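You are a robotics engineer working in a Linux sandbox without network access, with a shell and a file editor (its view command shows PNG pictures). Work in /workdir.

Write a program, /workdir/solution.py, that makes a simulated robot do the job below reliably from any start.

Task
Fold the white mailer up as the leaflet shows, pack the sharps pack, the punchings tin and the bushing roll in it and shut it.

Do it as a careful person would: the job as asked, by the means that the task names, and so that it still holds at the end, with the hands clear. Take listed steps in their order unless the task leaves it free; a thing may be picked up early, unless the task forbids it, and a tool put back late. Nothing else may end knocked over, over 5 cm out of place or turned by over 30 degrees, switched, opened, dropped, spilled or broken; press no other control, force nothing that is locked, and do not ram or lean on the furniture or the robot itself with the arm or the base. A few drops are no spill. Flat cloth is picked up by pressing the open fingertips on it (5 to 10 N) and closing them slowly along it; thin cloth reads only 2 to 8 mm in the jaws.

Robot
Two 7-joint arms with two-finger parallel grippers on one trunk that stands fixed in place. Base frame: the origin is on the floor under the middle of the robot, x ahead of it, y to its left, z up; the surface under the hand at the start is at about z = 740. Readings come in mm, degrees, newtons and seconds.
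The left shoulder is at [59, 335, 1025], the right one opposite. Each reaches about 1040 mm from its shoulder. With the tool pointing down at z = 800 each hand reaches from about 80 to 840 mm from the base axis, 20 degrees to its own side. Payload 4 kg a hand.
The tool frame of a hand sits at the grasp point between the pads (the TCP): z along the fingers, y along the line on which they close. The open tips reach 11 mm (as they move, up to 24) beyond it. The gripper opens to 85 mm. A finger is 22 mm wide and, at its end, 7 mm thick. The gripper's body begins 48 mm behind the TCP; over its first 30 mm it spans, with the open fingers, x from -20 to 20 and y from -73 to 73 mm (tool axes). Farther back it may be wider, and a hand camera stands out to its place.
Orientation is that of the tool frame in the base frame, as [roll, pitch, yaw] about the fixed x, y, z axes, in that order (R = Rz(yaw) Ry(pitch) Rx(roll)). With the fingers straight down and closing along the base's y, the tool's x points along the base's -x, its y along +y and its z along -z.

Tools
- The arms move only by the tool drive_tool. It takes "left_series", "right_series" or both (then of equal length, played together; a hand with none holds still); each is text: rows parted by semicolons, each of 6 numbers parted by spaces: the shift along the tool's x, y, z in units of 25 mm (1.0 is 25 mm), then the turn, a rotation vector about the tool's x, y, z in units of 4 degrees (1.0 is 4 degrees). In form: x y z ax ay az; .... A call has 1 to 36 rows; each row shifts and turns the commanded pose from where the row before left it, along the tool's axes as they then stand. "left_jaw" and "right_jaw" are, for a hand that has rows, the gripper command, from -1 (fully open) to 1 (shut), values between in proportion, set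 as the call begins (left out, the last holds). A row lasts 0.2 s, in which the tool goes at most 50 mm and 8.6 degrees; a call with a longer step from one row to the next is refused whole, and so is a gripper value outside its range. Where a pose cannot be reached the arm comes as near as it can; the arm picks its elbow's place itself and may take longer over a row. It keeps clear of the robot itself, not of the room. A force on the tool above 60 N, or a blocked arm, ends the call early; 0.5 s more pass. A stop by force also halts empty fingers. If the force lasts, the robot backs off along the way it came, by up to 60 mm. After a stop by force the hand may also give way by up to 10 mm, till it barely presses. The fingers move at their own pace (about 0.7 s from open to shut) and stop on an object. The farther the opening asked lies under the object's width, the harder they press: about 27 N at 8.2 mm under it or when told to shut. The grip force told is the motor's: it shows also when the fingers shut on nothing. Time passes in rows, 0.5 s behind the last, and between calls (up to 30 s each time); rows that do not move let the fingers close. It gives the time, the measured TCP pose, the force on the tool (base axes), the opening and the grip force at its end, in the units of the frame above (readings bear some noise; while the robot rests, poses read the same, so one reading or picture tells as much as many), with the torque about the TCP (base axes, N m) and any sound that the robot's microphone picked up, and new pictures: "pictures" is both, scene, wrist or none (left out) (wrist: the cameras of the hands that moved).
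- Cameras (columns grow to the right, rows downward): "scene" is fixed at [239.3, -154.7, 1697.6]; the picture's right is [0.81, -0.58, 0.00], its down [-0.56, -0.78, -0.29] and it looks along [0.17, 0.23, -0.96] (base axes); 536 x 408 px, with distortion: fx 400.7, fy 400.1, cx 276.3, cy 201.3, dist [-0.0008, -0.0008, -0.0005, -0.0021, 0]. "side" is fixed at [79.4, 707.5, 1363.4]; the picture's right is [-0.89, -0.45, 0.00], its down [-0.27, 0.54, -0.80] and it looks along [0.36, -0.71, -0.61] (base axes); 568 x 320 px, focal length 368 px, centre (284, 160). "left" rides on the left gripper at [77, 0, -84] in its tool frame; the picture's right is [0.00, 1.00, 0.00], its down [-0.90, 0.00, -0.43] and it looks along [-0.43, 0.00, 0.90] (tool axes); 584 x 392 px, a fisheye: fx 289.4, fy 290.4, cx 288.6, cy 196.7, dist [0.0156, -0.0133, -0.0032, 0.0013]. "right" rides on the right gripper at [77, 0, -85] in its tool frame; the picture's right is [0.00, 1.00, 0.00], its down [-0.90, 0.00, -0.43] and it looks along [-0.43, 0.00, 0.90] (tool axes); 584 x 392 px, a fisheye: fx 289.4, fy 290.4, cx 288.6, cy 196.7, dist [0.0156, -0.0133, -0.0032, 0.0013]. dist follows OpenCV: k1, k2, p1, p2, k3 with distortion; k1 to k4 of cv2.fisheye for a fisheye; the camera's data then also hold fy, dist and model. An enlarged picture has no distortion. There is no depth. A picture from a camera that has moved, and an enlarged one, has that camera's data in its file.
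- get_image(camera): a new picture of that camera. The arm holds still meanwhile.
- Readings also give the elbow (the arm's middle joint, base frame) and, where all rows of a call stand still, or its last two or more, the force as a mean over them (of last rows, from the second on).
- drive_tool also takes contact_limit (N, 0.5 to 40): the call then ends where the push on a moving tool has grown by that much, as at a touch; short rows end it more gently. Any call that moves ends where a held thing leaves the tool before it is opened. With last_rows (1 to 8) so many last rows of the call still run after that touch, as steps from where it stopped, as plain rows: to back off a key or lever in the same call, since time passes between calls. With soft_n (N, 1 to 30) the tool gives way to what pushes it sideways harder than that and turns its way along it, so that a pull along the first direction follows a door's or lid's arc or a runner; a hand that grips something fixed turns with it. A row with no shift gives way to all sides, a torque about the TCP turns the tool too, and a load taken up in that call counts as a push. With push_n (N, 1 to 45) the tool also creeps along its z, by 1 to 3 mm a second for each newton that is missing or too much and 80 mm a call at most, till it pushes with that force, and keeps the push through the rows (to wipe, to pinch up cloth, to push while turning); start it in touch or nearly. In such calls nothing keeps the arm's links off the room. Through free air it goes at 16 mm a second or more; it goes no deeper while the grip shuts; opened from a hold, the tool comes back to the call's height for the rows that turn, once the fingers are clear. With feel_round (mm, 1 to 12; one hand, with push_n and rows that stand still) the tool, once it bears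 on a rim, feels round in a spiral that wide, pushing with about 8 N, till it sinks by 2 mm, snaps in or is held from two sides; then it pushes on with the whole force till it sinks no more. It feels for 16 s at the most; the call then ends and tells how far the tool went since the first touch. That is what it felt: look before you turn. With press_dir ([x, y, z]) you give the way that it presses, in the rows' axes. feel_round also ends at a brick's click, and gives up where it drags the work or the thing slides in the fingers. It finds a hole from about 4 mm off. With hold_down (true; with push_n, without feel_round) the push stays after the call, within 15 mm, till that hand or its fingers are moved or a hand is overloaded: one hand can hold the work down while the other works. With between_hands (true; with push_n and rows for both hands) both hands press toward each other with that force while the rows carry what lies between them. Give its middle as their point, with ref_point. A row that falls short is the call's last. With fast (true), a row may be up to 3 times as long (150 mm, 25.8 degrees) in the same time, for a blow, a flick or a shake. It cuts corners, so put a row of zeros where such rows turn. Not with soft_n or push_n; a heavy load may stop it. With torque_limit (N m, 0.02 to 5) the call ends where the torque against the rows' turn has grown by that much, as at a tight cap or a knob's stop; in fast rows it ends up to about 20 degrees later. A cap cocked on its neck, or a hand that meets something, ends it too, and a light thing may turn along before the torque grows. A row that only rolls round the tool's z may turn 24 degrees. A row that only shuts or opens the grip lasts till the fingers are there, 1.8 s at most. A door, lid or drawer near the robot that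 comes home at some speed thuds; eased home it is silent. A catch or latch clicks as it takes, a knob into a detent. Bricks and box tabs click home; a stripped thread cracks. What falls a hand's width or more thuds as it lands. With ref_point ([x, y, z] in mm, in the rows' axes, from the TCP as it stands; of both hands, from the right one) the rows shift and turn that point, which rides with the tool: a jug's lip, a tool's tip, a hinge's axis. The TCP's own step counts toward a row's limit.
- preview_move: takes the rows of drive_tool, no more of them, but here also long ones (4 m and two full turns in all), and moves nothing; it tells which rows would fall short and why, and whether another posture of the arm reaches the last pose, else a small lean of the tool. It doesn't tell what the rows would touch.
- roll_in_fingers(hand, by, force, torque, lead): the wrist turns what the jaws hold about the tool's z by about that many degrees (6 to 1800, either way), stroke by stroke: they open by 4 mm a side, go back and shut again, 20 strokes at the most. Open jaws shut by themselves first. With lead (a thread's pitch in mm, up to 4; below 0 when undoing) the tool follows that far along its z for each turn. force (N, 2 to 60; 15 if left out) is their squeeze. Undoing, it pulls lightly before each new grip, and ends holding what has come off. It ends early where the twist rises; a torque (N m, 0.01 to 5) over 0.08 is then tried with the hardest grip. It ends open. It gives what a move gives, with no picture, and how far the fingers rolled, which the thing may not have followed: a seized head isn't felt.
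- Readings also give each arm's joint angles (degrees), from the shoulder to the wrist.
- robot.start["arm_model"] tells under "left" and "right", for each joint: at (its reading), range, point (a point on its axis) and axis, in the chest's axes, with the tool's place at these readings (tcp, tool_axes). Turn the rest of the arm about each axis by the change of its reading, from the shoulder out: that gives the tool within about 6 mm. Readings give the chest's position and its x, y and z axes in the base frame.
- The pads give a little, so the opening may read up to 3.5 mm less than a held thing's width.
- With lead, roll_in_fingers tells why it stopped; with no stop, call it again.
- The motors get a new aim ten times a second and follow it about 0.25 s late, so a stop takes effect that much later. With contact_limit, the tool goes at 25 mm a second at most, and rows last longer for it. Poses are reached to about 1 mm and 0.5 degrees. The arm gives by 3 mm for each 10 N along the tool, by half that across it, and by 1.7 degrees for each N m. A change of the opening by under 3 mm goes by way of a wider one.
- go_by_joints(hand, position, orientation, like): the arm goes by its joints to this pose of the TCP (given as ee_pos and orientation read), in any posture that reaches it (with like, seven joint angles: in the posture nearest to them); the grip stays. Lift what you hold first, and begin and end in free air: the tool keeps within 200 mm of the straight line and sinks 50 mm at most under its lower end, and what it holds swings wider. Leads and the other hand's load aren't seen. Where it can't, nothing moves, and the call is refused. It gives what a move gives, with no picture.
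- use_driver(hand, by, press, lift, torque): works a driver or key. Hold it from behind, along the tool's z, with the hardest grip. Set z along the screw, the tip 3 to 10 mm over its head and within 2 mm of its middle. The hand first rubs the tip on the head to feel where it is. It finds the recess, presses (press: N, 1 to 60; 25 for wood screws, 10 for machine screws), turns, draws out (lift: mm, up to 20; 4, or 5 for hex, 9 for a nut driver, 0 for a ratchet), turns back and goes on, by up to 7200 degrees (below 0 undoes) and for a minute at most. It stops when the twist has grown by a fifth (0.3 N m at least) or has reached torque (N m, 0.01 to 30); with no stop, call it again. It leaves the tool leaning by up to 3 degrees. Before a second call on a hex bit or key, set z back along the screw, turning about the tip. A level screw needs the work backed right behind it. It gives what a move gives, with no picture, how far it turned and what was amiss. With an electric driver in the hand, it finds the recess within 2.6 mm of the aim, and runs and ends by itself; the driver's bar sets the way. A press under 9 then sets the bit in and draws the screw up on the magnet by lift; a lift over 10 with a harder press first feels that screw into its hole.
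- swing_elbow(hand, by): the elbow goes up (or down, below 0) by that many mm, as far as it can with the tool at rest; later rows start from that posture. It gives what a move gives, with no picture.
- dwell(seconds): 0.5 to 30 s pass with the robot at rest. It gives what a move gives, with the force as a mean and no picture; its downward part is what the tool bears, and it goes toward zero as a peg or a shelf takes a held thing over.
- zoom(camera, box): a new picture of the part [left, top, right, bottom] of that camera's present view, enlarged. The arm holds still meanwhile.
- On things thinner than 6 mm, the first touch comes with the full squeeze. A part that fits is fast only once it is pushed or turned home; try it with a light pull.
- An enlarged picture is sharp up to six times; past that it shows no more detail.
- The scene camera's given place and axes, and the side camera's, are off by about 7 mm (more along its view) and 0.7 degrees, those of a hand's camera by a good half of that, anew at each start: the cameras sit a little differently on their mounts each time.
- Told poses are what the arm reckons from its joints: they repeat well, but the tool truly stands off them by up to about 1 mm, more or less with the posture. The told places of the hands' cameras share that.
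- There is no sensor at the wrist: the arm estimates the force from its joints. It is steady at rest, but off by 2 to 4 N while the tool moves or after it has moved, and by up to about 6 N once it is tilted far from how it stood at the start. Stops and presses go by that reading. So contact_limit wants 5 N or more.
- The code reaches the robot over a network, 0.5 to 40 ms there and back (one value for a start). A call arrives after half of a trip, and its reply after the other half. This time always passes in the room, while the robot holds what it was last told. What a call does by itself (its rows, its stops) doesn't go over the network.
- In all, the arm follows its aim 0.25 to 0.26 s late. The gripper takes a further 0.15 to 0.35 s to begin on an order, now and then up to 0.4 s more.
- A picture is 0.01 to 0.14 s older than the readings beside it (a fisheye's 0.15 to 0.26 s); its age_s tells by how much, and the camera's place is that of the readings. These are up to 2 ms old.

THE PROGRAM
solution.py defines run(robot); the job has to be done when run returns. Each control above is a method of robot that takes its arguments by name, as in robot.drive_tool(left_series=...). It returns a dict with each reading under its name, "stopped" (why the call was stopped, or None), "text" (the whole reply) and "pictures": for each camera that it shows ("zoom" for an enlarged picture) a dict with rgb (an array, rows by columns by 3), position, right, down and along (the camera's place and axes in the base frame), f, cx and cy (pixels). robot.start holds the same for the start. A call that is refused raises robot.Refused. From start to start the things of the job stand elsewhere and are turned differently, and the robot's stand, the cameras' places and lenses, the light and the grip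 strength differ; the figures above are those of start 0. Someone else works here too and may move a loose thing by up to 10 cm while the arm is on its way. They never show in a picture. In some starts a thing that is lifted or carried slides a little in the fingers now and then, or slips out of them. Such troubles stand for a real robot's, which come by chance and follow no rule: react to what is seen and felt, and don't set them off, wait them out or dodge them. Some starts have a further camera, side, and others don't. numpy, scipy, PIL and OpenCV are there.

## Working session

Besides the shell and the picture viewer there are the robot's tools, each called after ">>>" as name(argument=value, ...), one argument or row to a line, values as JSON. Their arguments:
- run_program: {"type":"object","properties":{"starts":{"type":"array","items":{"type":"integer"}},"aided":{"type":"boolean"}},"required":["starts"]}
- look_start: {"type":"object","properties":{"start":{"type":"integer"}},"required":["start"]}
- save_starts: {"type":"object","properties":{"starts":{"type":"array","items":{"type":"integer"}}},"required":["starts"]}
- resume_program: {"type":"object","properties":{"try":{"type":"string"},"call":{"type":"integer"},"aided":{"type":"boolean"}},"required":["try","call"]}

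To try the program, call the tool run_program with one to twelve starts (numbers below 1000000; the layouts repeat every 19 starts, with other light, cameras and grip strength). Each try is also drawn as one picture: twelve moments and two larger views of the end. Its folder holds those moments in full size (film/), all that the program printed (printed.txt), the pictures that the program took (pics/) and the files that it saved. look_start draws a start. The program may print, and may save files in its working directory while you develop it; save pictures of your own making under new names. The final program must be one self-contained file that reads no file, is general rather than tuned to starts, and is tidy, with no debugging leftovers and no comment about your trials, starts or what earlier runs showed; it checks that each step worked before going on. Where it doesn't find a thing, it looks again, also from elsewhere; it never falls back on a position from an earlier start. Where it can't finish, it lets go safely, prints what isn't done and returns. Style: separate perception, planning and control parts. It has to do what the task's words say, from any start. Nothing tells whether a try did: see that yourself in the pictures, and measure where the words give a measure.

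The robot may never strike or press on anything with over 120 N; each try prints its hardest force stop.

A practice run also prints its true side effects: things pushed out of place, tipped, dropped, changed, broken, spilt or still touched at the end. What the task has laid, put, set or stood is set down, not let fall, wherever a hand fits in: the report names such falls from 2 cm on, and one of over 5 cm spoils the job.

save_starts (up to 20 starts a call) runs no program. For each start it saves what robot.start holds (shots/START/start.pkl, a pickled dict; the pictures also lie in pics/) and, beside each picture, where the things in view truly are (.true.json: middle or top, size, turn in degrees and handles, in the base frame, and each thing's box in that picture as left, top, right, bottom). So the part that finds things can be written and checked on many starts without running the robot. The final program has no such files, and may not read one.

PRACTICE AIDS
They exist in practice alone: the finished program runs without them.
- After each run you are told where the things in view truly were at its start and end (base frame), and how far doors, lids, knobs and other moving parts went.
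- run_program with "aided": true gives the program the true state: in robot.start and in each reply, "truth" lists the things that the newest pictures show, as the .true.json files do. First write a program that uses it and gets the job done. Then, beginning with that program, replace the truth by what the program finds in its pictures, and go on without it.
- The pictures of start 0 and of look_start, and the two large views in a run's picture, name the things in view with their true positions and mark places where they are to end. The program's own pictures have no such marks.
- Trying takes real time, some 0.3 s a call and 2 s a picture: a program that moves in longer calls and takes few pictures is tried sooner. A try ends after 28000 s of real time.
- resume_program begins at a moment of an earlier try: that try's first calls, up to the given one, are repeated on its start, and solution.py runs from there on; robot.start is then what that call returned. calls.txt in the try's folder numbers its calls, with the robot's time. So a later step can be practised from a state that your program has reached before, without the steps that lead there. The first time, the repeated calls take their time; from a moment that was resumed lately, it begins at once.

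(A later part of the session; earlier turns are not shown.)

View /workdir/runs/064_start388/film.png

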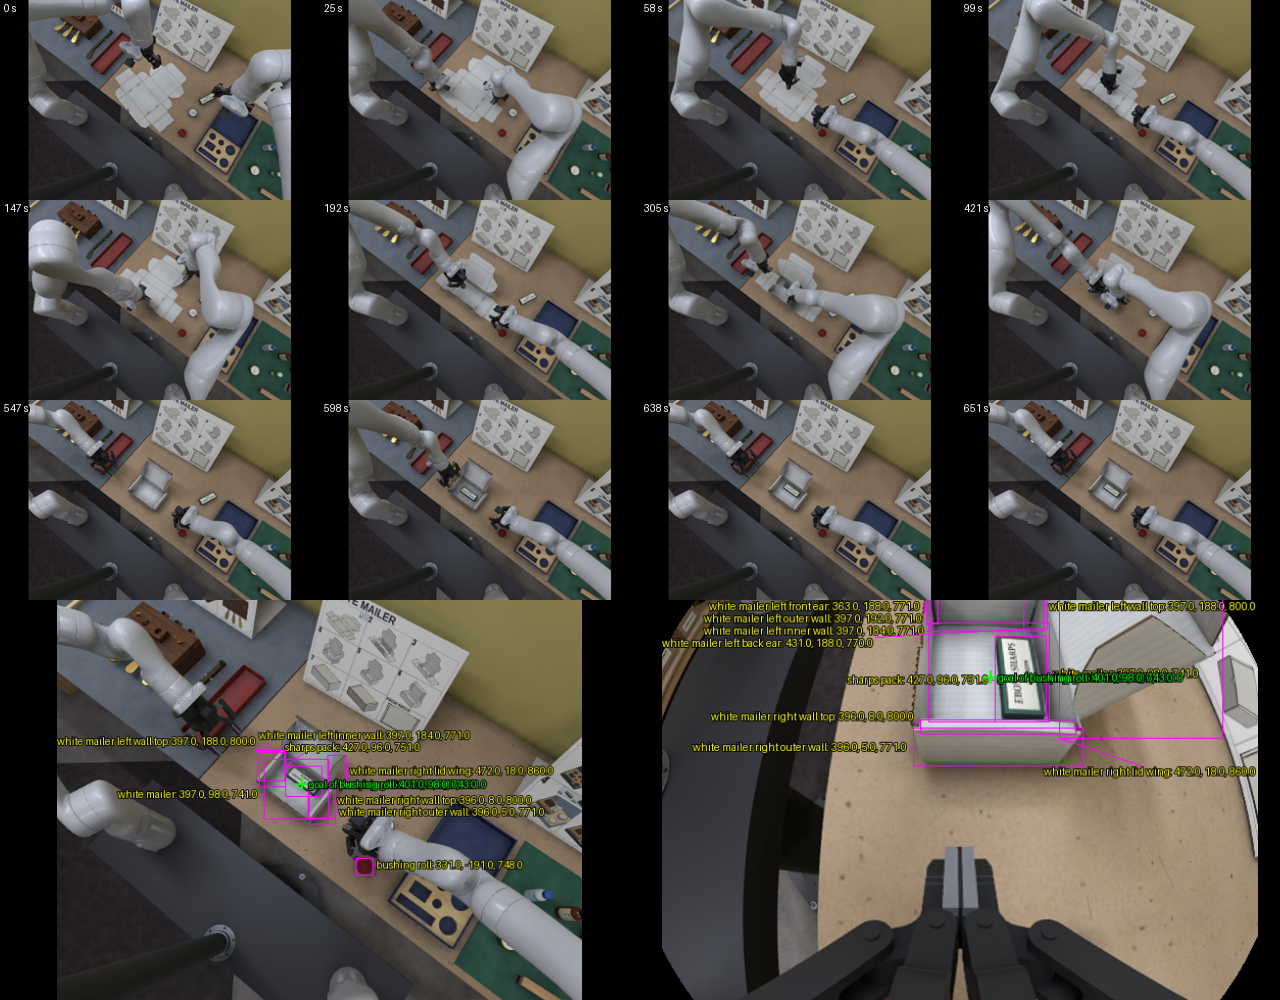

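```bash
cd /workdir; cat src/e_job.py
```

```text
# ---------------------------------------------------------------------------------------------
# The job
# ---------------------------------------------------------------------------------------------

UPRIGHT = 82.0                     # on a wall that leans out more, the ears stick up into the side's fold


def folds(panel, low, high):
    return [{panel: angle} for angle in np.arange(low, high + 1, 3.0)]


def side_folds(side):
    """The ways in which a side may come to rest: locked, lifted, or rolled and sprung out."""
    strips = [f"{side} {strip}" for strip in ("outer wall", "wall top", "inner wall")]
    rests = [(90, 88, 91)] + [(outer, 0, 0) for outer in range(0, 55, 3)]
    rests += [(outer, 55, inner) for outer in range(38, 66, 3) for inner in (0, 25, 37, 49, 58)]
    return [dict(zip(strips, angles)) for angles in rests]


BACK_FOLDS = [{"back wall": back, "lid": lid} for back in range(65, 100, 6) for lid in range(-50, -10, 3)]
BACK_FOLDS += [{"back wall": back, "lid": 0} for back in range(0, 65, 3)]
LID_FOLDS = [{"lid": lid, "tuck flap": 88 if lid > 64 else 48} for lid in range(-40, 100, 2)]


class Job:
    """The steps of the job. Each looks at what is left to do, does it and checks it, so that a
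    step that fails can simply be taken again. Between steps a hand either stands by or holds."""

    ATTEMPTS, SLIPS = 4, 10                        # of one step, before the job is given up

    def __init__(self, robot):
        self.robot, self.hands, self.eyes = robot, Hands(robot), Eyes(robot)
        self.mailer, self.desk, self.spots = Mailer(x=np.mean(WORKSPACE[0])), None, {}
        self.loose = set()                         # panels that are bent but not yet held fast
        self.options = ()                          # the folds in which the last moves may have ended
        self.held_at = None
        self.failures = 0                          # of the present step

    def steps(self):
        steps = [("find the mailer and the things", self.survey),
                 ("lay the blank square", self.square_up),
                 ("fold up the front wall", self.fold_front_wall),
                 ("fold up the back wall", self.fold_back_wall)]
        for side, end in (("right", "back"), ("right", "front"), ("left", "front"), ("left", "back")):
            steps.append((f"fold in the {side} {end} ear", partial(self.fold_ear, side, end)))
        for side in ("left", "right"):
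            steps.append((f"roll and lock the {side} side", partial(self.fold_side, side)))
        for side in ("right", "left"):
            steps.append((f"fold in the {side} lid wing", partial(self.fold_wing, side)))
        steps.append(("fold the tuck flap", self.fold_tuck_flap))
        for item in ITEMS:
            steps.append((f"pack the {item.name}", partial(self.pack, item)))
        return steps + [("shut the lid", self.shut_lid)]

    def attempt(self, what, step):
        self.failures = slips = 0
        while self.failures < self.ATTEMPTS and slips < self.SLIPS:
            try:
                self.hands.stops = 0
                step()
                return True
            except (Trouble, self.robot.Refused) as trouble:
                print(f"Could not {what}: {trouble}")
                if isinstance(trouble, Slipped):
                    slips += 1
                else:
                    self.failures += 1
                self.withdraw()
        return False

    def withdraw(self):
        """Lets go safely: each hand undoes its last moves, the holding one last, and stands by."""
        for hand in sorted(SIDES, key=lambda hand: hand in self.hands.pressing):
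            for action in (self.hands.back_out, self.stand_by) if self.desk else ():
                try:
                    self.hands.stops = 0
                    action(hand)
                except (Trouble, self.robot.Refused) as trouble:
                    print(f"While the {hand} hand withdrew: {trouble}")

    def plan(self, side="right"):
        return Plan(self.mailer, side)

    # Looking

    def look(self, cameras=CAMERAS):
        self.hands.wait(0.5)
        return self.eyes.look(self.hands.reading, cameras)

    def track(self, cameras=SIDES):
        """Looks how the mailer now lies and is folded; gives how far it has shifted."""
        before, views = self.mailer.origin, self.look(cameras)
        fit = self.eyes.follow(views, self.mailer, sorted(self.loose), self.options)
        if not fit.sound:
            views = self.look()
            found = self.eyes.locate(views, self.mailer, 60).mailer
            fit = self.eyes.follow(views, found, sorted(self.loose), self.options)
            require(fit.sound, "the mailer does not look as it should")
        self.mailer, self.options = fit.mailer, ()
        return norm(self.mailer.origin - before)

    def expect(self, angles, options):
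        """Notes the folds that the next moves should leave, and the others that they might."""
        self.mailer, self.options = self.mailer.but(angles), options
        self.loose.update(angles)

    def check_fold(self, panel, least, complaint="it sprang back", cameras=SIDES):
        self.track(cameras)
        require(self.mailer[panel] > least, complaint)

    def survey(self):
        first_views = self.look()
        rough = self.eyes.locate(first_views, self.mailer, 180, CAMERAS)
        middle = rough.mailer["y"] if rough.sound else 100 * self.failures - 50
        for hand in SIDES:
            self.hands.take_posture(hand, overhead(hand, middle))
        views = self.look()
        fit = self.eyes.locate(views, rough.mailer, 180, CAMERAS)
        require(fit.sound, "no flat white blank is to be seen")
        self.mailer, self.desk = fit.mailer, self.eyes.desk(first_views + views, fit.mailer)
        require(self.desk, "no free table is to be seen round the blank")
        for item in ITEMS:
            self.find(item, first_views + views)

    def find(self, item, views=None):
        """Looks for an item all over the desk, from one place after another."""
        for lookout in [None] + lookouts(self.mailer, self.desk):
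            if lookout:
                self.hands.move("right", [lookout])
            spot = self.eyes.find_on_desk(self.look() if lookout or not views else views, item, self.desk)
            if spot:
                self.spots[item] = spot
                return spot
        raise Trouble(f"the {item.name} is not to be seen")

    def calibrate(self):
        """Finds how the cameras sit on their mounts, from the flat blank seen from several places."""
        views = []
        for poses in zip(*(self.plan(hand).viewpoints() for hand in SIDES)):
            self.hands.move_together({hand: [pose] for hand, pose in zip(SIDES, poses)})
            views += self.look(SIDES)
        views += self.look(["scene"])
        fit = self.eyes.locate(views, self.mailer, 180)
        require(fit.count > 100, "the blank is not to be seen")
        for hand in SIDES:
            own = self.eyes.settle([view for view in views if view.camera == hand], fit.mailer, [hand])
            require(own.sound, "the blank does not look as it should")
        self.mailer = self.eyes.settle(views, fit.mailer, ["scene"]).mailer
        return views

    # Holding

    def stand_by(self, *hands):
        square = self.mailer.but({"yaw": SQUARE_YAW})
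        self.hands.lift_off(*hands)
        self.hands.mark_clear(*hands)
        self.hands.move_together({hand: Plan(square, hand).way_to_standby(self.hands.aim[hand])
                                  for hand in hands})
        self.hands.mark_clear(*hands)

    def untwist(self):
        """An arm that has lost its posture regains it high over the box, or it would block the other."""
        for hand in filter(self.hands.twisted, SIDES):
            self.hands.move(hand, [raised(self.hands.aim[hand], 170)])
            self.hands.take_posture(hand, raised(overhead(hand, self.mailer["y"]), 60))
            self.stand_by(hand)

    def hold(self, side, place):
        """The other hand presses the mailer to the table for the work on this side."""
        hand = other(side)
        if hand not in self.hands.pressing or self.held_at != place or self.hands.twisted(side):
            self.stand_by(*self.hands.pressing)
            self.untwist()
            pose, opening, _ = self.plan(side).hold(place)
            self.hands.move(hand, [raised(pose, 80)], opening)
            self.track()
            pose, _, push = self.plan(side).hold(place)
            self.hands.move(hand, [raised(pose, 65)])
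            self.hands.lower(hand, pose)
            self.hands.press(hand, push)
            self.held_at = place

    # Laying out

    def square_up(self):
        """Slides the blank to where both hands can work on it, after clearing its way."""
        if self.failures:
            self.survey()
        goal = work_place(self.mailer, self.desk, self.spots)
        route = blank_route(self.mailer, goal, self.desk)
        for item in ITEMS:
            if working_room(route, item, self.spots[item]) < 0:
                self.set_aside(item, route)
        self.slide_blank(goal, Cage(route))
        views = self.calibrate()
        self.stand_by(*SIDES)
        offset, askew = norm(self.mailer.origin - goal.origin), wrap(self.mailer["yaw"] - SQUARE_YAW)
        require(offset < 10 and abs(askew) < 5, "it did not follow the fingers")
        for item in ITEMS:
            spot = self.find(item, views)
            require(working_room([self.mailer], item, spot) > -8, f"the {item.name} is in the way")
        self.stand_by("right")

    def slide_blank(self, goal, cage):
        self.hands.move_together(cage.paths([self.mailer], 10, 80), dict.fromkeys(SIDES, 0))
        require(self.track() < 25, "it has been moved")
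        route = blank_route(self.mailer, goal, self.desk)
        self.hands.move_together(cage.paths(route[:1], 10, 10))
        self.hands.move_together(cage.paths(route[:1], 10), step=6)
        self.hands.move_together(cage.paths(route, 1.5), step=10)
        self.hands.move_together(cage.paths(route[-1:], 7, 2), step=6)
        self.hands.move_together(cage.paths(route[-1:], 7, 60))
        self.hands.mark_clear(*SIDES)
        self.mailer = route[-1].but({"yaw": SQUARE_YAW})

    def set_aside(self, item, route):
        self.park(item, self.pick_up(item, -self.mailer["yaw"]), route)

    def park(self, item, grasp, route):
        """Puts the held item down in easy reach, clear of the others and of the mailer's route."""
        plan, spot = self.plan(), parking_spot(item, route, self.desk, self.spots)
        require(spot, f"there is no free place for the {item.name}")
        over_place = partial(plan.grasp, plan.local(spot), width=item.width, tilt=plan.tilt_to_reach(grasp))
        self.carry([raised(self.hands.aim["right"], 26), over_place(30)])
        self.set_down(item, over_place, 0)
        self.spots[item] = spot

    # Folding

    def lift_edge(self, side, paths, panel, rest):
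        """Lifts a flat panel, which should then rest at this angle. `paths` makes a plan's way
        there, stroke and way off."""
        self.hands.move(side, paths(self.plan(side))[0][:1], 0)
        self.track([side])
        way_there, stroke, way_off = paths(self.plan(side))
        self.expect({panel: rest}, folds(panel, 0, rest + 33))
        self.hands.move(side, way_there)
        self.hands.move(side, stroke, step=6)
        self.hands.move(side, way_off, step=12)
        self.hands.mark_clear(side)

    def fold_front_wall(self):
        wall = "front wall"
        self.hold("right", "behind the front wall")
        if self.mailer[wall] <= 18:
            self.lift_edge("right", partial(Plan.front_lift, push=12 + self.failures), wall, 30)
            self.check_fold(wall, 18, "its edge slipped off the finger")
        way_in, way_out = self.plan().front_overfold(155 + 2 * self.failures)
        self.expect({wall: 88, "left front ear": -18, "right front ear": -18}, folds(wall, 0, 120))
        self.hands.move("right", way_in[:1], 0)
        self.hands.move("right", way_in[1:], step=15)
        self.hands.wait(8)
        self.hands.move("right", way_out)
        self.stand_by("right")
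        self.check_fold(wall, UPRIGHT)

    def fold_back_wall(self):
        wall, wing = "back wall", "right lid wing"
        if self.failures:
            self.track()
        if self.mailer[wall] < 15 and self.mailer[wing] <= 25:
            self.hold("right", "on the lid")
            self.hands.move("right", [raised(self.plan().wing_lift(0)[0][0], 40)])
            self.lift_edge("right", partial(Plan.wing_lift, push=10.5 + self.failures), wing, 36)
            self.hands.move("right", [raised(self.hands.aim["right"], 50)])
            self.check_fold(wing, 25, "the lid's wing slipped off the finger")
        self.hold("right", "out of the back wall's way")
        way_in, way_out = self.plan().back_overfold(155 + 2 * self.failures)
        self.pinch("right", way_in[0], 32, 41)
        self.expect({wall: 87, "lid": -33, wing: 12, "left back ear": -30, "right back ear": -30}, BACK_FOLDS)
        self.hands.move("right", way_in)
        self.hands.wait(2)
        self.hands.insist("right")
        self.hands.wait(7)
        self.hands.move("right", way_out)
        self.unpinch("right", 32, 56)
        self.stand_by("right")
        self.check_fold(wall, UPRIGHT, cameras=["right", "scene"])

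    def pinch(self, hand, pose, opening, run_up):
        self.hands.move(hand, [backed(pose, run_up + 40), backed(pose, run_up)], opening)
        self.hands.move(hand, [pose], step=20)
        require(1 < self.hands.grip(hand, 0) < 6, "the jaws missed the card")

    def unpinch(self, hand, opening, distance):
        self.hands.grip(hand, opening)
        self.hands.move(hand, [backed(self.hands.aim[hand], distance)])
        self.hands.mark_clear(hand)

    def crease_flap(self, side, flap, paths, opening, top):
        way_there, sweep, creasing, way_off = paths(opening, top)
        self.expect({flap: 92}, folds(flap, -45, 135))
        self.hands.move(side, way_there, opening)
        self.hands.move(side, sweep + [creasing], step=12)
        self.hands.grip(side, Plan.crease_opening(top))
        self.hands.wait(4 + 2 * self.failures)
        self.hands.grip(side, opening)
        self.hands.move(side, way_off, step=15)
        self.stand_by(side)

    def fold_ear(self, side, end):
        ear = f"{side} {end} ear"
        self.hold(side, "on the floor")
        self.expect({}, folds(ear, -57, 0))
        self.track([side])
        self.crease_flap(side, ear, partial(self.plan(side).ear_fold, end), 34, 157 + 4 * self.failures)
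        self.check_fold(ear, 80)

    def fold_side(self, side):
        outer, options = f"{side} outer wall", side_folds(side)
        self.hold(side, "on the floor")
        if self.mailer[outer] <= 10:
            self.lift_edge(side, partial(Plan.shoulder_lift, push=6 + self.failures), outer, 17)
            self.check_fold(outer, 10, "its edge slipped off the finger")
        self.hands.bear(other(side), -28 * EZ)
        plan = self.plan(side)
        self.expect(options[0], options)
        self.loose -= {*options[0], f"{side} front ear", f"{side} back ear"}
        if plan.mailer[outer] <= 80:
            self.hands.clicks = 0
            self.roll_side(plan)
        else:
            self.hands.move(side, [plan.astride(10, height) for height in (80, 24)], 23)
        self.lock_side(plan)
        self.check_fold(outer, 80, "it sprang open")
        require(self.hands.clicks, "its tabs did not click home")

    def roll_side(self, plan):
        side = plan.side
        if plan.mailer[f"{side} wall top"] < 20:
            way_there, arc, way_back = plan.side_raise()
            roll = plan.side_roll(52)
            self.hands.move(side, way_there, 0)
            self.hands.move(side, arc, step=15)
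            self.hands.move(side, way_back + roll[:1])
        else:
            roll = plan.side_regrip(52)
            self.hands.move(side, roll[:1])
        self.hands.grip(side, 52)
        self.hands.move(side, roll[1:], step=15)
        for opening, pose in plan.side_close():
            self.hands.grip(side, opening)
            self.hands.move(side, [pose])

    def lock_side(self, plan):
        """Squeezes the double wall shut, lifting a little so that its tabs slide over the floor,
        then draws them down into their slots and presses them home."""
        side, width = plan.side, self.hands.width(plan.side)
        for _ in range(8):
            self.hands.move(side, [plan.astride(max(width - 6, 10), 24)])
            self.hands.grip(side, max(width - 8, 0))
            self.hands.move(side, [plan.astride(max(width - 10, 10), 28)] * 3, 0)
            width = self.hands.width(side)
            if width < 10.2:
                break
            self.hands.grip(side, width + 1)
        self.hands.move(side, [plan.astride(10, 17)], 0, step=4)
        self.hands.move(side, [plan.astride(10, 21)])
        self.unpinch(side, 22, 58)
        if width < 12:
            self.hands.grip(side, 0)
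            self.hands.move(side, [plan.over_tabs()])
            self.hands.press(side, -22 * EZ)
        self.stand_by(side)

    def fold_wing(self, side, held_at="on the floor"):
        wing = f"{side} lid wing"
        self.hold(side, held_at)
        self.track([side])
        plan = self.plan(side)
        if self.mailer[wing] < 45:
            grip = partial(plan.wing_grip, tilt=plan.lid_tilt + 4)
            self.pinch(side, grip(0), 60, 90)
            self.expect({wing: 60}, folds(wing, 0, 90))
            self.hands.move(side, [grip(a) for a in (*range(8, 121, 8), *range(112, 55, -8))])
            self.unpinch(side, 38, 60)
        self.crease_flap(side, wing, plan.wing_fold, 38, 162 + 3 * self.failures)
        self.check_fold(wing, 88)

    def fold_tuck_flap(self):
        flap = "tuck flap"
        self.hold("left", "on the floor")
        plan = self.plan("left")
        angles = *np.linspace(self.mailer[flap], 104 + 8 * self.failures, 14), *range(96, 47, -8)
        path = [plan.tuck_grip(angle, plan.lid_tilt) for angle in angles]
        self.pinch("left", path[0], 60, 80)
        self.expect({flap: 50}, folds(flap, 0, 90))
        self.hands.move("left", path)
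        self.unpinch("left", 38, 90)
        self.stand_by("left", "right")
        self.check_fold(flap, 38)

    # Packing

    def in_box(self, item):
        return np.all(np.abs(self.plan().local(self.spots[item]).xy) < (FLOOR_X, FLOOR_Y))

    def obstacles(self, item):
        others = {thing: spot for thing, spot in self.spots.items() if thing is not item}
        return self.plan().obstacles(self.desk, others)

    def pick_up(self, item, liked):
        """Comes down over the item, looking again on the way, and grips it."""
        plan, height = self.plan(), 110
        for _ in range(8):
            grasp, opening, room = plan.choose_grasp(item, self.spots[item], self.obstacles(item), liked)
            require(room > 0, "the fingers have no room round it")
            over_item = partial(plan.grasp, grasp, width=item.width, tilt=plan.tilt_to_reach(grasp))
            self.hands.move("right", [over_item(max(height, 45)), over_item(height)], opening)
            if height == GRIP_HEIGHT:
                require(abs(self.hands.grip("right", 0) - item.width) < 5, "the jaws missed it")
                return grasp
            spot = self.eyes.find_near(self.look(["right"]), item, self.spots[item].xy)
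            if spot:
                self.spots[item], height = spot, 45 if height > 45 else GRIP_HEIGHT
            else:
                height = 110
                self.hands.move("right", [over_item(height)])
                self.find(item)
        raise Trouble("it is not where it seemed to be")

    def carry(self, path, **options):
        self.hands.move("right", path, carrying=True, **options)

    def set_down(self, item, over_place, floor):
        """`over_place` gives the hand's pose for a height of the fingertips."""
        self.hands.lower("right", over_place(floor + GRIP_HEIGHT + 7), carrying=True)
        self.carry([over_place(floor + GRIP_HEIGHT - 0.8)], step=5)
        self.hands.grip("right", item.width + 6)
        self.hands.mark_clear("right")
        self.hands.move("right", [over_place(70)])
        self.hands.mark_clear("right")

    def pack(self, item):
        self.untwist()
        self.track()
        self.find(item)
        if not self.in_box(item):
            self.make_room(item)
            self.put_in(item)
        if self.plan().shortfall(item, self.spots[item]) > 8:
            self.push_aside(item)

    def make_room(self, item):
        """Sets aside the things still to be packed that leave the fingers no room round this one."""
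        for thing in ITEMS[ITEMS.index(item) + 1:]:
            room = self.plan().choose_grasp(item, self.spots[item], self.obstacles(item), 180)[-1]
            if room <= 1 and item_gap(item, self.spots[item], thing, self.spots[thing]) < 25:
                self.set_aside(thing, [self.mailer])

    def put_in(self, item):
        berth = self.plan().choose_berth(item, self.obstacles(item))
        require(berth, "there is no room for it in the box")
        grasp = self.pick_up(item, berth.yaw)
        if norm(self.plan().tilt_to_reach(grasp)) > 3:    # a leaning hand does not fit into the box
            self.park(item, grasp, [self.mailer])
            grasp = self.pick_up(item, berth.yaw)
        self.carry(self.plan().way_to_gate(grasp, berth.yaw, 30, item.width))
        self.carry(self.plan().way_into_box(berth, item.width)[:1])
        self.track()
        self.carry(self.plan().way_into_box(berth, item.width))
        self.set_down(item, partial(self.plan().grasp, berth, width=item.width), 2 * HALF_CARD)
        self.check_packed(item)

    def push_aside(self, item):
        self.hold("right", "on the far side wall")
        self.check_packed(item)
        way_there, behind, stroke = self.plan().push(item, self.spots[item])
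        self.hands.move("right", way_there, 0)
        self.hands.lower("right", behind)
        self.hands.move("right", stroke, step=12)
        self.stand_by("right")
        self.stand_by("left")
        self.check_packed(item)
        require(self.plan().shortfall(item, self.spots[item]) < 8, "it did not slide aside")

    def check_packed(self, item):
        self.stand_by("right")
        self.track()
        spot = self.eyes.find_near(self.look(), item, self.mailer.origin[:2], 90)
        require(spot, "it is not to be seen in the box")
        self.spots[item] = spot
        require(self.in_box(item), "it lies outside the box")

    # Shutting

    def shut_lid(self):
        self.track(CAMERAS)
        for side in SIDES:
            if self.mailer[f"{side} lid wing"] < 88 and self.plan().lid_tilt < 15:
                self.fold_wing(side, "on the far side wall")
        self.hold("right", "on the far side wall")
        self.track()
        plan = self.plan()
        press, way_off = plan.lid_press()
        self.expect({"back wall": 89, "lid": 91, "tuck flap": 88}, LID_FOLDS)
        self.loose = {"back wall", "lid"}
        if plan.mailer["tuck flap"] < 80:
            way_there, stroke = plan.lid_close(9 + 3 * self.failures)
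            self.hands.move("right", way_there, LID_OPENING)
            self.hands.move("right", stroke, touch=20)
        else:
            self.hands.move("right", way_off[::-1], LID_OPENING)
        self.hands.move("right", press, step=6)
        self.hands.wait(8)
        self.hands.move("right", way_off)
        self.stand_by("right")
        self.stand_by("left")
        self.track()
        require(self.plan().lid_tilt > 86, "it did not stay down")


def run(robot):
    job = Job(robot)
    steps = job.steps()
    for index, (what, step) in enumerate(steps):
        if not job.attempt(what, step):
            print("Not done:", "; ".join(what for what, _ in steps[index:]))
            return
    print("The mailer is folded, packed and shut.")
```

```bash
cd /workdir; cat src/b_perception.py; cat dev/off.py
```

```text
# ---------------------------------------------------------------------------------------------
# Perception
# ---------------------------------------------------------------------------------------------

Desk = namedtuple("Desk", "near far right left leaflet_end")
Edges = namedtuple("Edges", "panel local point tangent card_side crease shaded")

WORKSPACE = ((50, 950), (-500, 650))                                       # ranges of the base's x and y
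CAMERAS = {"scene": (0.7, 8.0), "left": (0.3, 4.0), "right": (0.3, 4.0)}   # mounting errors: turn, shift


class Fit(namedtuple("Fit", "mailer support count")):
    """A fitted mailer, with the share and the number of its expected edges that the pictures show."""

    @property
    def merit(self):
        return self.count * (1.7 - 0.7 / max(self.support, 0.01))

    @property
    def sound(self):
        return self.support > 0.4 and self.count > 30


def grid(x_range, y_range, step):
    """Points over the table; rows run along the base's y, columns along its x."""
    return np.stack(np.meshgrid(np.arange(*x_range, step), np.arange(*y_range, step)), axis=-1)


def correlate(image, template):
    return cv2.filter2D(np.float32(image), -1, np.float32(template), borderType=cv2.BORDER_CONSTANT)


def band_mean(distance, step, image, low, high):
    """For each place of a shape, the image's mean over a band of distances from its outline."""
    band = ramp(distance - low, -step / 2, step / 2) * ramp(high - distance, -step / 2, step / 2)
    return correlate(image, band / band.sum())


def robot_capsules(reading):
    """The arms and grippers as (end, end, radius), to tell what they hide from a camera."""
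    capsules = []
    for hand in SIDES:
        axes = Rotation.from_euler("xyz", reading[f"{hand}_orientation"], degrees=True).as_matrix()
        tcp, elbow = vec(*reading[f"{hand}_ee_pos"]), vec(*reading[f"{hand}_elbow"])
        half, tip = reading[f"{hand}_width"] / 2, tip_depth(reading[f"{hand}_width"])
        parts = [((0, 0, -85), (0, 0, -160), 40), ((0, 0, -170), (0, 0, -WRIST), 55),
                 ((55, -30, -150), (55, 30, -150), 28), ((79, 0, -105), (79, 0, -112), 17)]
        for f in (-1, 1):
            joint = (0, f * (half + 17), tip - 52)
            parts += [((0, f * (half + 4), tip - 8), joint, 17), (joint, (0, f * 52, -70), 18)]
        capsules += [(tcp + axes @ a, tcp + axes @ b, radius) for a, b, radius in parts]
        capsules += [(tcp - WRIST * axes[:, 2], elbow, 55), (elbow, shoulder(hand), 60)]
    return capsules


def tones_of(rgb):
    """Redness, yellowness and brightness, as logarithms: light and colour cast only shift them."""
    red, green, blue = np.log(np.float32(rgb) + 6).transpose(2, 0, 1)
    return np.dstack([red - green, green - blue, green])


def table_tone(rgb):
    """The tone of the brown desk in a picture that shows much of it."""
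    tones = tones_of(rgb).reshape(-1, 3)
    brown = tones[np.all((tones > (0.07, 0.14, 4.4)) & (tones < (0.48, 0.50, 5.55)), axis=1)]
    if len(brown) < 500:
        return vec(0.19, 0.28, 4.9)
    warmth = brown[:, 0] + brown[:, 1]
    return np.median(brown[warmth > np.percentile(warmth, 75) - 0.15], axis=0)


class View:
    """A picture with its camera. `mount` is the camera's error: a small turn and a shift."""

    def __init__(self, camera, picture, mount, table, reading):
        self.camera, self.mount = camera, mount
        self.lens = {key: value for key, value in picture.items() if key != "rgb"}
        self.capsules = robot_capsules(reading)
        self.tones = np.float32(tones_of(picture["rgb"]) - table)

    def placement(self):
        axes = np.array([self.lens[key] for key in ("right", "down", "along")]).T
        return self.lens["position"] + axes @ self.mount[3:], axes @ turn(self.mount[:3])

    def project(self, points):
        centre, axes = self.placement()
        x, y, z = np.moveaxis((points - centre) @ axes, -1, 0)
        dist = self.lens.get("dist")
        if self.lens.get("model") == "fisheye":
            off_axis = np.hypot(x, y) + 1e-9
            angle = np.minimum(np.arctan2(off_axis, z), 1.5)
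            scale = angle * np.polyval([*dist[::-1], 1], angle ** 2) / off_axis
            x, y = x * scale, y * scale
        else:
            x, y = (np.clip(v / np.maximum(z, 1), -1.2, 1.2) for v in (x, y))
            if dist is not None:
                k1, k2, p1, p2, k3 = dist
                r2 = x * x + y * y
                radial = np.polyval([k3, k2, k1, 1], r2)
                x, y = (x * radial + 2 * p1 * x * y + p2 * (r2 + 2 * x * x),
                        y * radial + p1 * (r2 + 2 * y * y) + 2 * p2 * x * y)
        focal = self.lens["f"], self.lens.get("fy", self.lens["f"])
        return np.stack([x, y], axis=-1) * focal + (self.lens["cx"], self.lens["cy"])

    def sees(self, points):
        """Which points lie in the picture and not behind the robot."""
        pixels = self.project(points)
        seen = np.all((pixels > 3) & (pixels < np.array(self.tones.shape[1::-1]) - 4), axis=-1)
        centre, axes = self.placement()
        rays, reach = unit(points - centre), norm(points - centre)
        if self.lens.get("model") == "fisheye":
            seen &= rays @ axes[:, 2] > cos(59)
        for a, b, radius in self.capsules:
            start, span = a - centre, b - a
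            start_along, span_along = rays @ start, rays @ span
            share = (start_along * span_along - start @ span) / (span @ span - span_along ** 2 + 1e-6)
            nearest = start + np.clip(share, 0, 1)[..., None] * span
            along = dot(nearest, rays)
            seen &= (dot(nearest, nearest) - along ** 2 > radius ** 2) | (along < 0) | (along > reach)
        return seen

    def sample(self, pixels):
        return cv2.remap(self.tones, np.float32(pixels), None, cv2.INTER_LINEAR,
                         borderMode=cv2.BORDER_REPLICATE)

    def colours(self, xy, height=0.0):
        """How much each colour class shows at a grid of points this high over the table."""
        points = np.insert(np.float64(xy), 2, TABLE_Z + height, axis=-1)
        red, yellow, bright = np.moveaxis(self.sample(self.project(points)), -1, 0)
        warm, lit = red + yellow, ramp(bright, -1.1, -0.7)
        off_table = np.maximum(np.abs(warm), np.abs(red - yellow))
        classes = {
            "seen": 1.0,
            "table": ramp(off_table, 0.22, 0.12) * lit,
            "pale": ramp(warm, -0.10, -0.22) * ramp(bright, -0.6, -0.25) * ramp(red, -0.42, -0.32),
            "red": ramp(red, 0.3, 0.6),
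            "green": ramp(red, -0.22, -0.38) * ramp(yellow, -0.40, -0.28),
            "blue": ramp(yellow + 0.15 * np.clip(bright, -1.2, 0), -0.33, -0.55) * ramp(red, 0.0, -0.15),
        }
        seen = self.sees(points)
        return {name: np.float32(share * seen) for name, share in classes.items()}


def distance_to_card(placed, centre, targets):
    """How far rays from the centre through the targets run before they meet a panel."""
    rays, nearest = unit(targets - centre), np.full(len(targets), np.inf)
    for name, (rotation, shift) in placed.items():
        start, local = (centre - shift) @ rotation, rays @ rotation
        length = (HALF_CARD - start[2]) / np.where(np.abs(local[:, 2]) < 1e-6, 1e-6, local[:, 2])
        inside = depth_in(PANELS[name].outline, start[:2] + length[:, None] * local[:, :2]) > 0
        nearest = np.where(inside & (length > 0), np.minimum(nearest, length), nearest)
    return nearest


def expected_edges(view, mailer, panels=PANELS):
    """Where this view should show white card beside the table or beside a brown cut edge."""
    centre, placed, parts = view.placement()[0], mailer.placements(), []
    for name in panels:
        (points, outward, crease), (rotation, shift) = RIMS[name], placed[name]
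        parts.append((np.full(len(points), list(PANELS).index(name)), points @ rotation.T + shift,
                      outward @ rotation.T, np.tile(rotation[:, 2], (len(points), 1)), crease))
    panel, middle, outward, normal, crease = (np.concatenate(part) for part in zip(*parts))
    to_camera = unit(centre - middle)
    roof = normal[:, 2] < -0.7                     # outside up, so brighter than the walls round it
    normal = normal * np.sign(dot(normal, to_camera))[:, None]
    tangent = np.cross(normal, outward)
    across = unit(np.cross(tangent, to_camera))    # from the panel's face over its edge

    def card_at(offset):
        return np.isfinite(distance_to_card(placed, centre, middle + offset * across))

    in_sight = view.sees(middle) & (distance_to_card(placed, centre, middle) > norm(middle - centre) - 2)
    cut_shows = ~crease & (dot(outward, to_camera) > 0.3)
    card_before, card_beyond = card_at(-4), card_at(2) | card_at(5)
    near = in_sight & card_before & (cut_shows | ~card_beyond | roof & crease)
    far = in_sight & cut_shows & card_at(4)
    near_point = middle + HALF_CARD * np.where(crease[:, None], across, normal)
    point = np.concatenate([near_point[near], (middle - HALF_CARD * normal)[far]])
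    index = np.concatenate([np.flatnonzero(near), np.flatnonzero(far)])
    rotations, shifts = (np.array(part)[panel[index]] for part in zip(*placed.values()))
    return Edges(panel[index], np.einsum("nji,nj->ni", rotations, point - shifts), point,
                 tangent[index], np.concatenate([-across[near], across[far]]),
                 crease[index], normal[index, 2] < 0.3)


def edge_contrast(view, edges, offsets):
    """How well the picture shows each edge at these offsets (mm) toward its card side."""
    pixel = view.project(edges.point)
    along = view.project(edges.point + edges.tangent) - pixel
    step = view.project(edges.point + edges.card_side) - pixel
    normal = unit(along[:, ::-1] * (1, -1))
    step = normal * dot(step, normal)[:, None]
    line = pixel[:, None] + offsets[:, None] * step[:, None]
    gap = 1.3 * unit(step)[:, None]
    jump = np.mean([view.sample(line + shift * along[:, None] + gap)
                    - view.sample(line + shift * along[:, None] - gap)
                    for shift in (-3, -1.5, 0, 1.5, 3)], axis=0)
    redder, yellower, brighter = np.moveaxis(jump, -1, 0)
    either_way = (edges.shaded & edges.crease)[:, None]
    contrast = np.where(either_way, 0.3 * np.abs(brighter), 0.5 * brighter) - redder - yellower
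    return (1 + 0.6 * edges.shaded[:, None]) * contrast, line, step


class Eyes:
    """Takes pictures and finds the mailer, the free part of the desk and the things in them."""

    def __init__(self, robot):
        self.robot = robot
        self.mounts = {camera: np.zeros(6) for camera in CAMERAS}
        self.tables = {camera: table_tone(robot.start["pictures"][camera]["rgb"]) for camera in CAMERAS}

    def look(self, reading, cameras=CAMERAS):
        return [View(camera, self.robot.get_image(camera=camera)["pictures"][camera],
                     self.mounts[camera], self.tables[camera], reading) for camera in cameras]

    def fit(self, views, mailer, freedom, reaches=(6, 4, 2.5, 2), calibrate=()):
        """Fits the mailer's edges to the views. `freedom` gives the entries of its state that may
        change, each with its likely error. So may the mounts of the cameras to `calibrate`."""
        keys = list(freedom)
        cameras = sorted({view.camera for view in views} & set(calibrate))
        sigma = np.concatenate([list(freedom.values())]
                               + [np.repeat(CAMERAS[camera], 3) for camera in cameras])
        prior = np.concatenate([[mailer[key] for key in keys], np.zeros(6 * len(cameras))])
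        values = first = np.concatenate([prior[:len(keys)]] + [self.mounts[camera] for camera in cameras])

        def adopt(guess):
            for camera, mount in zip(cameras, guess[len(keys):].reshape(-1, 6)):
                self.mounts[camera][:] = mount
            return mailer.but(dict(zip(keys, guess)))

        def misses(guess, matches):
            rotations, shifts = (np.array(part) for part in zip(*adopt(guess).placements().values()))
            return np.concatenate([
                dot(view.project(np.einsum("nij,nj->ni", rotations[e.panel], e.local)
                                 + shifts[e.panel]) - found, gauge)
                for view, e, found, gauge, _ in matches])

        for reach in reaches:
            matches = [match for view in views for match in self.match(view, adopt(values), reach)]
            if not matches:
                return Fit(mailer, 0.0, 0)
            clear = np.concatenate([match[-1] for match in matches])
            miss = misses(values, matches)
            slopes = np.column_stack([(misses(values + 0.01 * nudge, matches) - miss) / 0.01
                                      for nudge in np.eye(len(values))])
            change = np.zeros(len(values))
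            for _ in range(5):
                weight = 0.3 * clear / (1 + ((miss + slopes @ change) / (0.7 * reach)) ** 2) ** 2
                change = np.linalg.solve((slopes.T * weight) @ slopes + np.diag(sigma ** -2.0),
                                         (prior - values) / sigma ** 2 - (slopes.T * weight) @ miss)
            values = values + change
        agree = (np.abs(misses(values, matches)) < 1.5) & (clear > 0.5)
        fit = Fit(adopt(values), float(agree.mean()), int(agree.sum()))
        if not fit.sound:
            adopt(first)
        return fit

    @staticmethod
    def match(view, mailer, reach):
        """Pairs each expected edge with the clearest one within reach in the picture."""
        edges = expected_edges(view, mailer)
        if len(edges.point):
            offsets = np.arange(-reach, reach + 0.1, 0.2)
            contrast, line, step = edge_contrast(view, edges, offsets)
            rows = np.arange(len(line))
            best = np.argmax(contrast * (1 - 0.4 * (offsets / reach) ** 2), axis=1)
            gauge = unit(step) / np.hypot(0.5, 0.5 * norm(step))[:, None]
            yield view, edges, line[rows, best], gauge, ramp(contrast[rows, best], 0.06, 0.2)

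    @staticmethod
    def likeliest(views, mailer, options):
        """The mailer with that one of these sets of fold angles at which its edges show best."""
        moved = []
        for name, panel in PANELS.items():
            if name in options[0] or panel.parent in moved:
                moved.append(name)
        scores = np.zeros(len(options))
        for i, option in enumerate(options):
            for view in views:
                edges = expected_edges(view, mailer.but(option), moved)
                if len(edges.point):
                    contrast = edge_contrast(view, edges, np.linspace(-1.5, 1.5, 7))[0].max(axis=1)
                    scores[i] += np.sum(ramp(contrast, 0.05, 0.35) - 0.25)
        return mailer.but(options[np.argmax(scores)])

    def follow(self, views, mailer, loose, options=()):
        """Fits a mailer that has moved little. `loose` are the panels that may have swung a bit;
        `options` are the sets of fold angles in which the last step may have left it."""
        freedom = {"x": 5, "y": 5, "yaw": 2, **dict.fromkeys(loose, 5)}
        fit = self.fit(views, mailer, freedom)
        if options:
            rival = self.fit(views, self.likeliest(views, fit.mailer, options), freedom)
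            if rival.merit > fit.merit + 10:
                return rival
        return fit

    def locate(self, views, mailer, swing, calibrate=()):
        """Finds a mailer that may lie anywhere, turned by up to this much."""
        rough = self.search(views, mailer, mailer["yaw"] + np.arange(-swing, swing, 4.0))
        return self.settle(views, rough, calibrate)

    def settle(self, views, rough, calibrate):
        return self.fit(views, rough, {"x": 20, "y": 20, "yaw": 5}, (16, 12, 8, 5, 3, 2, 2), calibrate)

    @staticmethod
    def search(views, mailer, yaws, step=6.0):
        """The rough place of the mailer, folded as it is, from its white shape on the table."""
        cells, patch = grid(*WORKSPACE, step), 60
        evidence = []
        for view in views:
            colours = view.colours(cells)
            evidence.append(colours["pale"] - colours["table"])
        best = -np.inf, mailer
        for yaw in yaws:
            guess, score = mailer.but({"yaw": yaw}), 0
            for view, image in zip(views, evidence):
                centre, shape = view.placement()[0], np.zeros((2 * patch + 1,) * 2, np.uint8)
                for outline in guess.outlines():
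                    stretch = (centre[2] - TABLE_Z) / np.maximum(centre[2] - outline[:, 2:], 10)
                    shadow = (centre + (outline - centre) * stretch - guess.origin)[:, :2]
                    cv2.fillConvexPoly(shape, np.int32(np.round(shadow / step + patch)), 1)
                ring = cv2.dilate(shape, np.ones((9, 9), np.uint8)) - shape
                score = score + correlate(image, shape / max(shape.sum(), 1) - ring / max(ring.sum(), 1))
            x, y = cells[np.unravel_index(np.argmax(score), score.shape)]
            if score.max() > best[0]:
                best = score.max(), guess.but({"x": x, "y": y})
        return best[1]

    @staticmethod
    def desk(views, mailer, step=5.0):
        """The bounds of the bare table round the flat blank, up to its edges and the leaflet, or None."""
        cells = grid(*WORKSPACE, step)
        colours = [view.colours(cells) for view in views]
        bare = sum(c["table"] for c in colours) > 0.45 * np.maximum(sum(c["seen"] for c in colours), 1)
        blank = np.any([depth_in(outline[:, :2], cells) > -15 for outline in mailer.outlines()], axis=0)
        labels = ndimage.label(ndimage.binary_opening(bare | blank, iterations=2))[0]
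        free = ndimage.binary_fill_holes(labels == np.bincount(labels[blank]).argmax())
        x, y = np.where(free[..., None], cells, np.nan).transpose(2, 0, 1)
        rows, columns = free.sum(axis=1) * step > 250, free.sum(axis=0) * step > 350
        if not rows.any() or not columns.any():
            return None
        far = np.percentile(np.nanmax(x[rows], axis=1), 35)
        right = np.percentile(np.nanmin(y[:, columns], axis=0), 75)
        beside_leaflet = (np.abs(x - far - 50) < 10) & (y < mailer["y"])
        return Desk(near=np.percentile(np.nanmin(x[rows], axis=1), 60), far=far, right=right,
                    left=np.percentile(np.nanmax(y[:, columns], axis=0), 50),
                    leaflet_end=np.max(y[beside_leaflet], initial=right))

    @staticmethod
    def find(views, item, centre, span, step, floor=0.0):
        """The spot within the span round the centre where the item lies flat, and how sure that is."""
        cells = grid(*zip(centre - span, centre + span), step)
        half = step * np.ceil((item.length / 2 + 22) / step)
        patch = grid((-half, half + step / 2), (-half, half + step / 2), step)
        labelled = item is not ROLL
        colours = [view.colours(cells, floor + item.height * (0.9 if labelled else 0.6)) for view in views]
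        seen = np.maximum(sum(c["seen"] for c in colours), 1)
        own, pale, table = (sum(c[name] for c in colours) / seen for name in (item.colour, "pale", "table"))
        best = None, 0.0
        for yaw in np.arange(0, 180, 2 * step) if item.length > item.width else [0.0]:
            distance = item_distance(item, Spot(np.zeros(2), yaw), patch)
            mean = partial(band_mean, distance, step)
            face = mean(np.maximum(0.5 * own, pale) if labelled else own, -99, -5)
            rim = np.maximum(mean(own, -3.5, 0), 0.4 * mean(table, 7, 14) ** 8) ** 0.5
            score = face * rim * (1 - mean(table, -99, 0)) * (1 - mean(own, 4 * labelled, 14)) ** 2
            if score.max() > best[1]:
                best = Spot(cells[np.unravel_index(np.argmax(score), score.shape)], yaw), float(score.max())
        return best

    def find_near(self, views, item, xy, within=25.0):
        spot, score = self.find(views, item, xy, vec(1, 1) * (item.length / 2 + within + 20), 1.0)
        return spot if score > 0.25 and norm(spot.xy - xy) < within else None

    def find_on_desk(self, views, item, desk):
        low, high = vec(desk.near - 30, desk.right), vec(desk.far + 30, desk.left + 10)
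        spot, score = self.find(views, item, (low + high) / 2, (high - low) / 2, 2.5)
        return spot if score > 0.3 else None


import glob,pickle,sys,time
exec('\n'.join(open(f).read() for f in sorted(glob.glob('/workdir/src/*.py'))))
np.set_printoptions(precision=1,suppress=True,linewidth=200)
SH = {'x':'x','y':'y','yaw':'yaw','front wall':'F','back wall':'B','lid':'lid','tuck flap':'tuck','left front ear':'LFe','left back ear':'LBe','right front ear':'RFe','right back ear':'RBe',
 'left outer wall':'Lo','left wall top':'Lt','left inner wall':'Li','right outer wall':'Ro','right wall top':'Rt','right inner wall':'Ri','left lid wing':'Lw','right lid wing':'Rw'}
def true_state(T):
    t={k:T['white mailer '+k]['now'] for k in SH if 'white mailer '+k in T}
    if 'white mailer' in T: m=T['white mailer']; t.update(x=m['centre'][0],y=m['centre'][1],yaw=m['yaw'])
    return Mailer(t)
class NoRobot: start={'pictures':{c:{'rgb':np.zeros((2,2,3))} for c in CAMERAS}}
def load(f,e=None):
    z=pickle.load(open(glob.glob(f)[0],'rb'))
    if e is None: e=Eyes(NoRobot()); e.mounts.update(z['mounts'])
    V=[]
    for c,p,r in z['views']:
        if c=='side': continue
        rgb=cv2.imdecode(p['png'],1); V.append(View(c,{**p,'rgb':rgb},e.mounts[c],p['table'] if 'table' in p else table_tone(rgb),r)); V[-1].rgb=rgb
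    return e,V,z
def draw(v,m,k=2,crop=True):
    im=cv2.resize(v.rgb,None,fx=k,fy=k,interpolation=cv2.INTER_CUBIC)[...,::-1].copy(); ed=expected_edges(v,m)
    if not len(ed.point): return im
    c=edge_contrast(v,ed,vec(-1,-.5,0,.5,1))[0].max(1); P=(v.project(ed.point)+.5)*k-.5
    for p,q in zip(P,c): cv2.circle(im,tuple(np.int32(p*16)),20,(0,160,0) if q>.13 else (0,0,255),-1,cv2.LINE_AA,4)
    return im
exec(open('/workdir/dev/fine.py').read())
```

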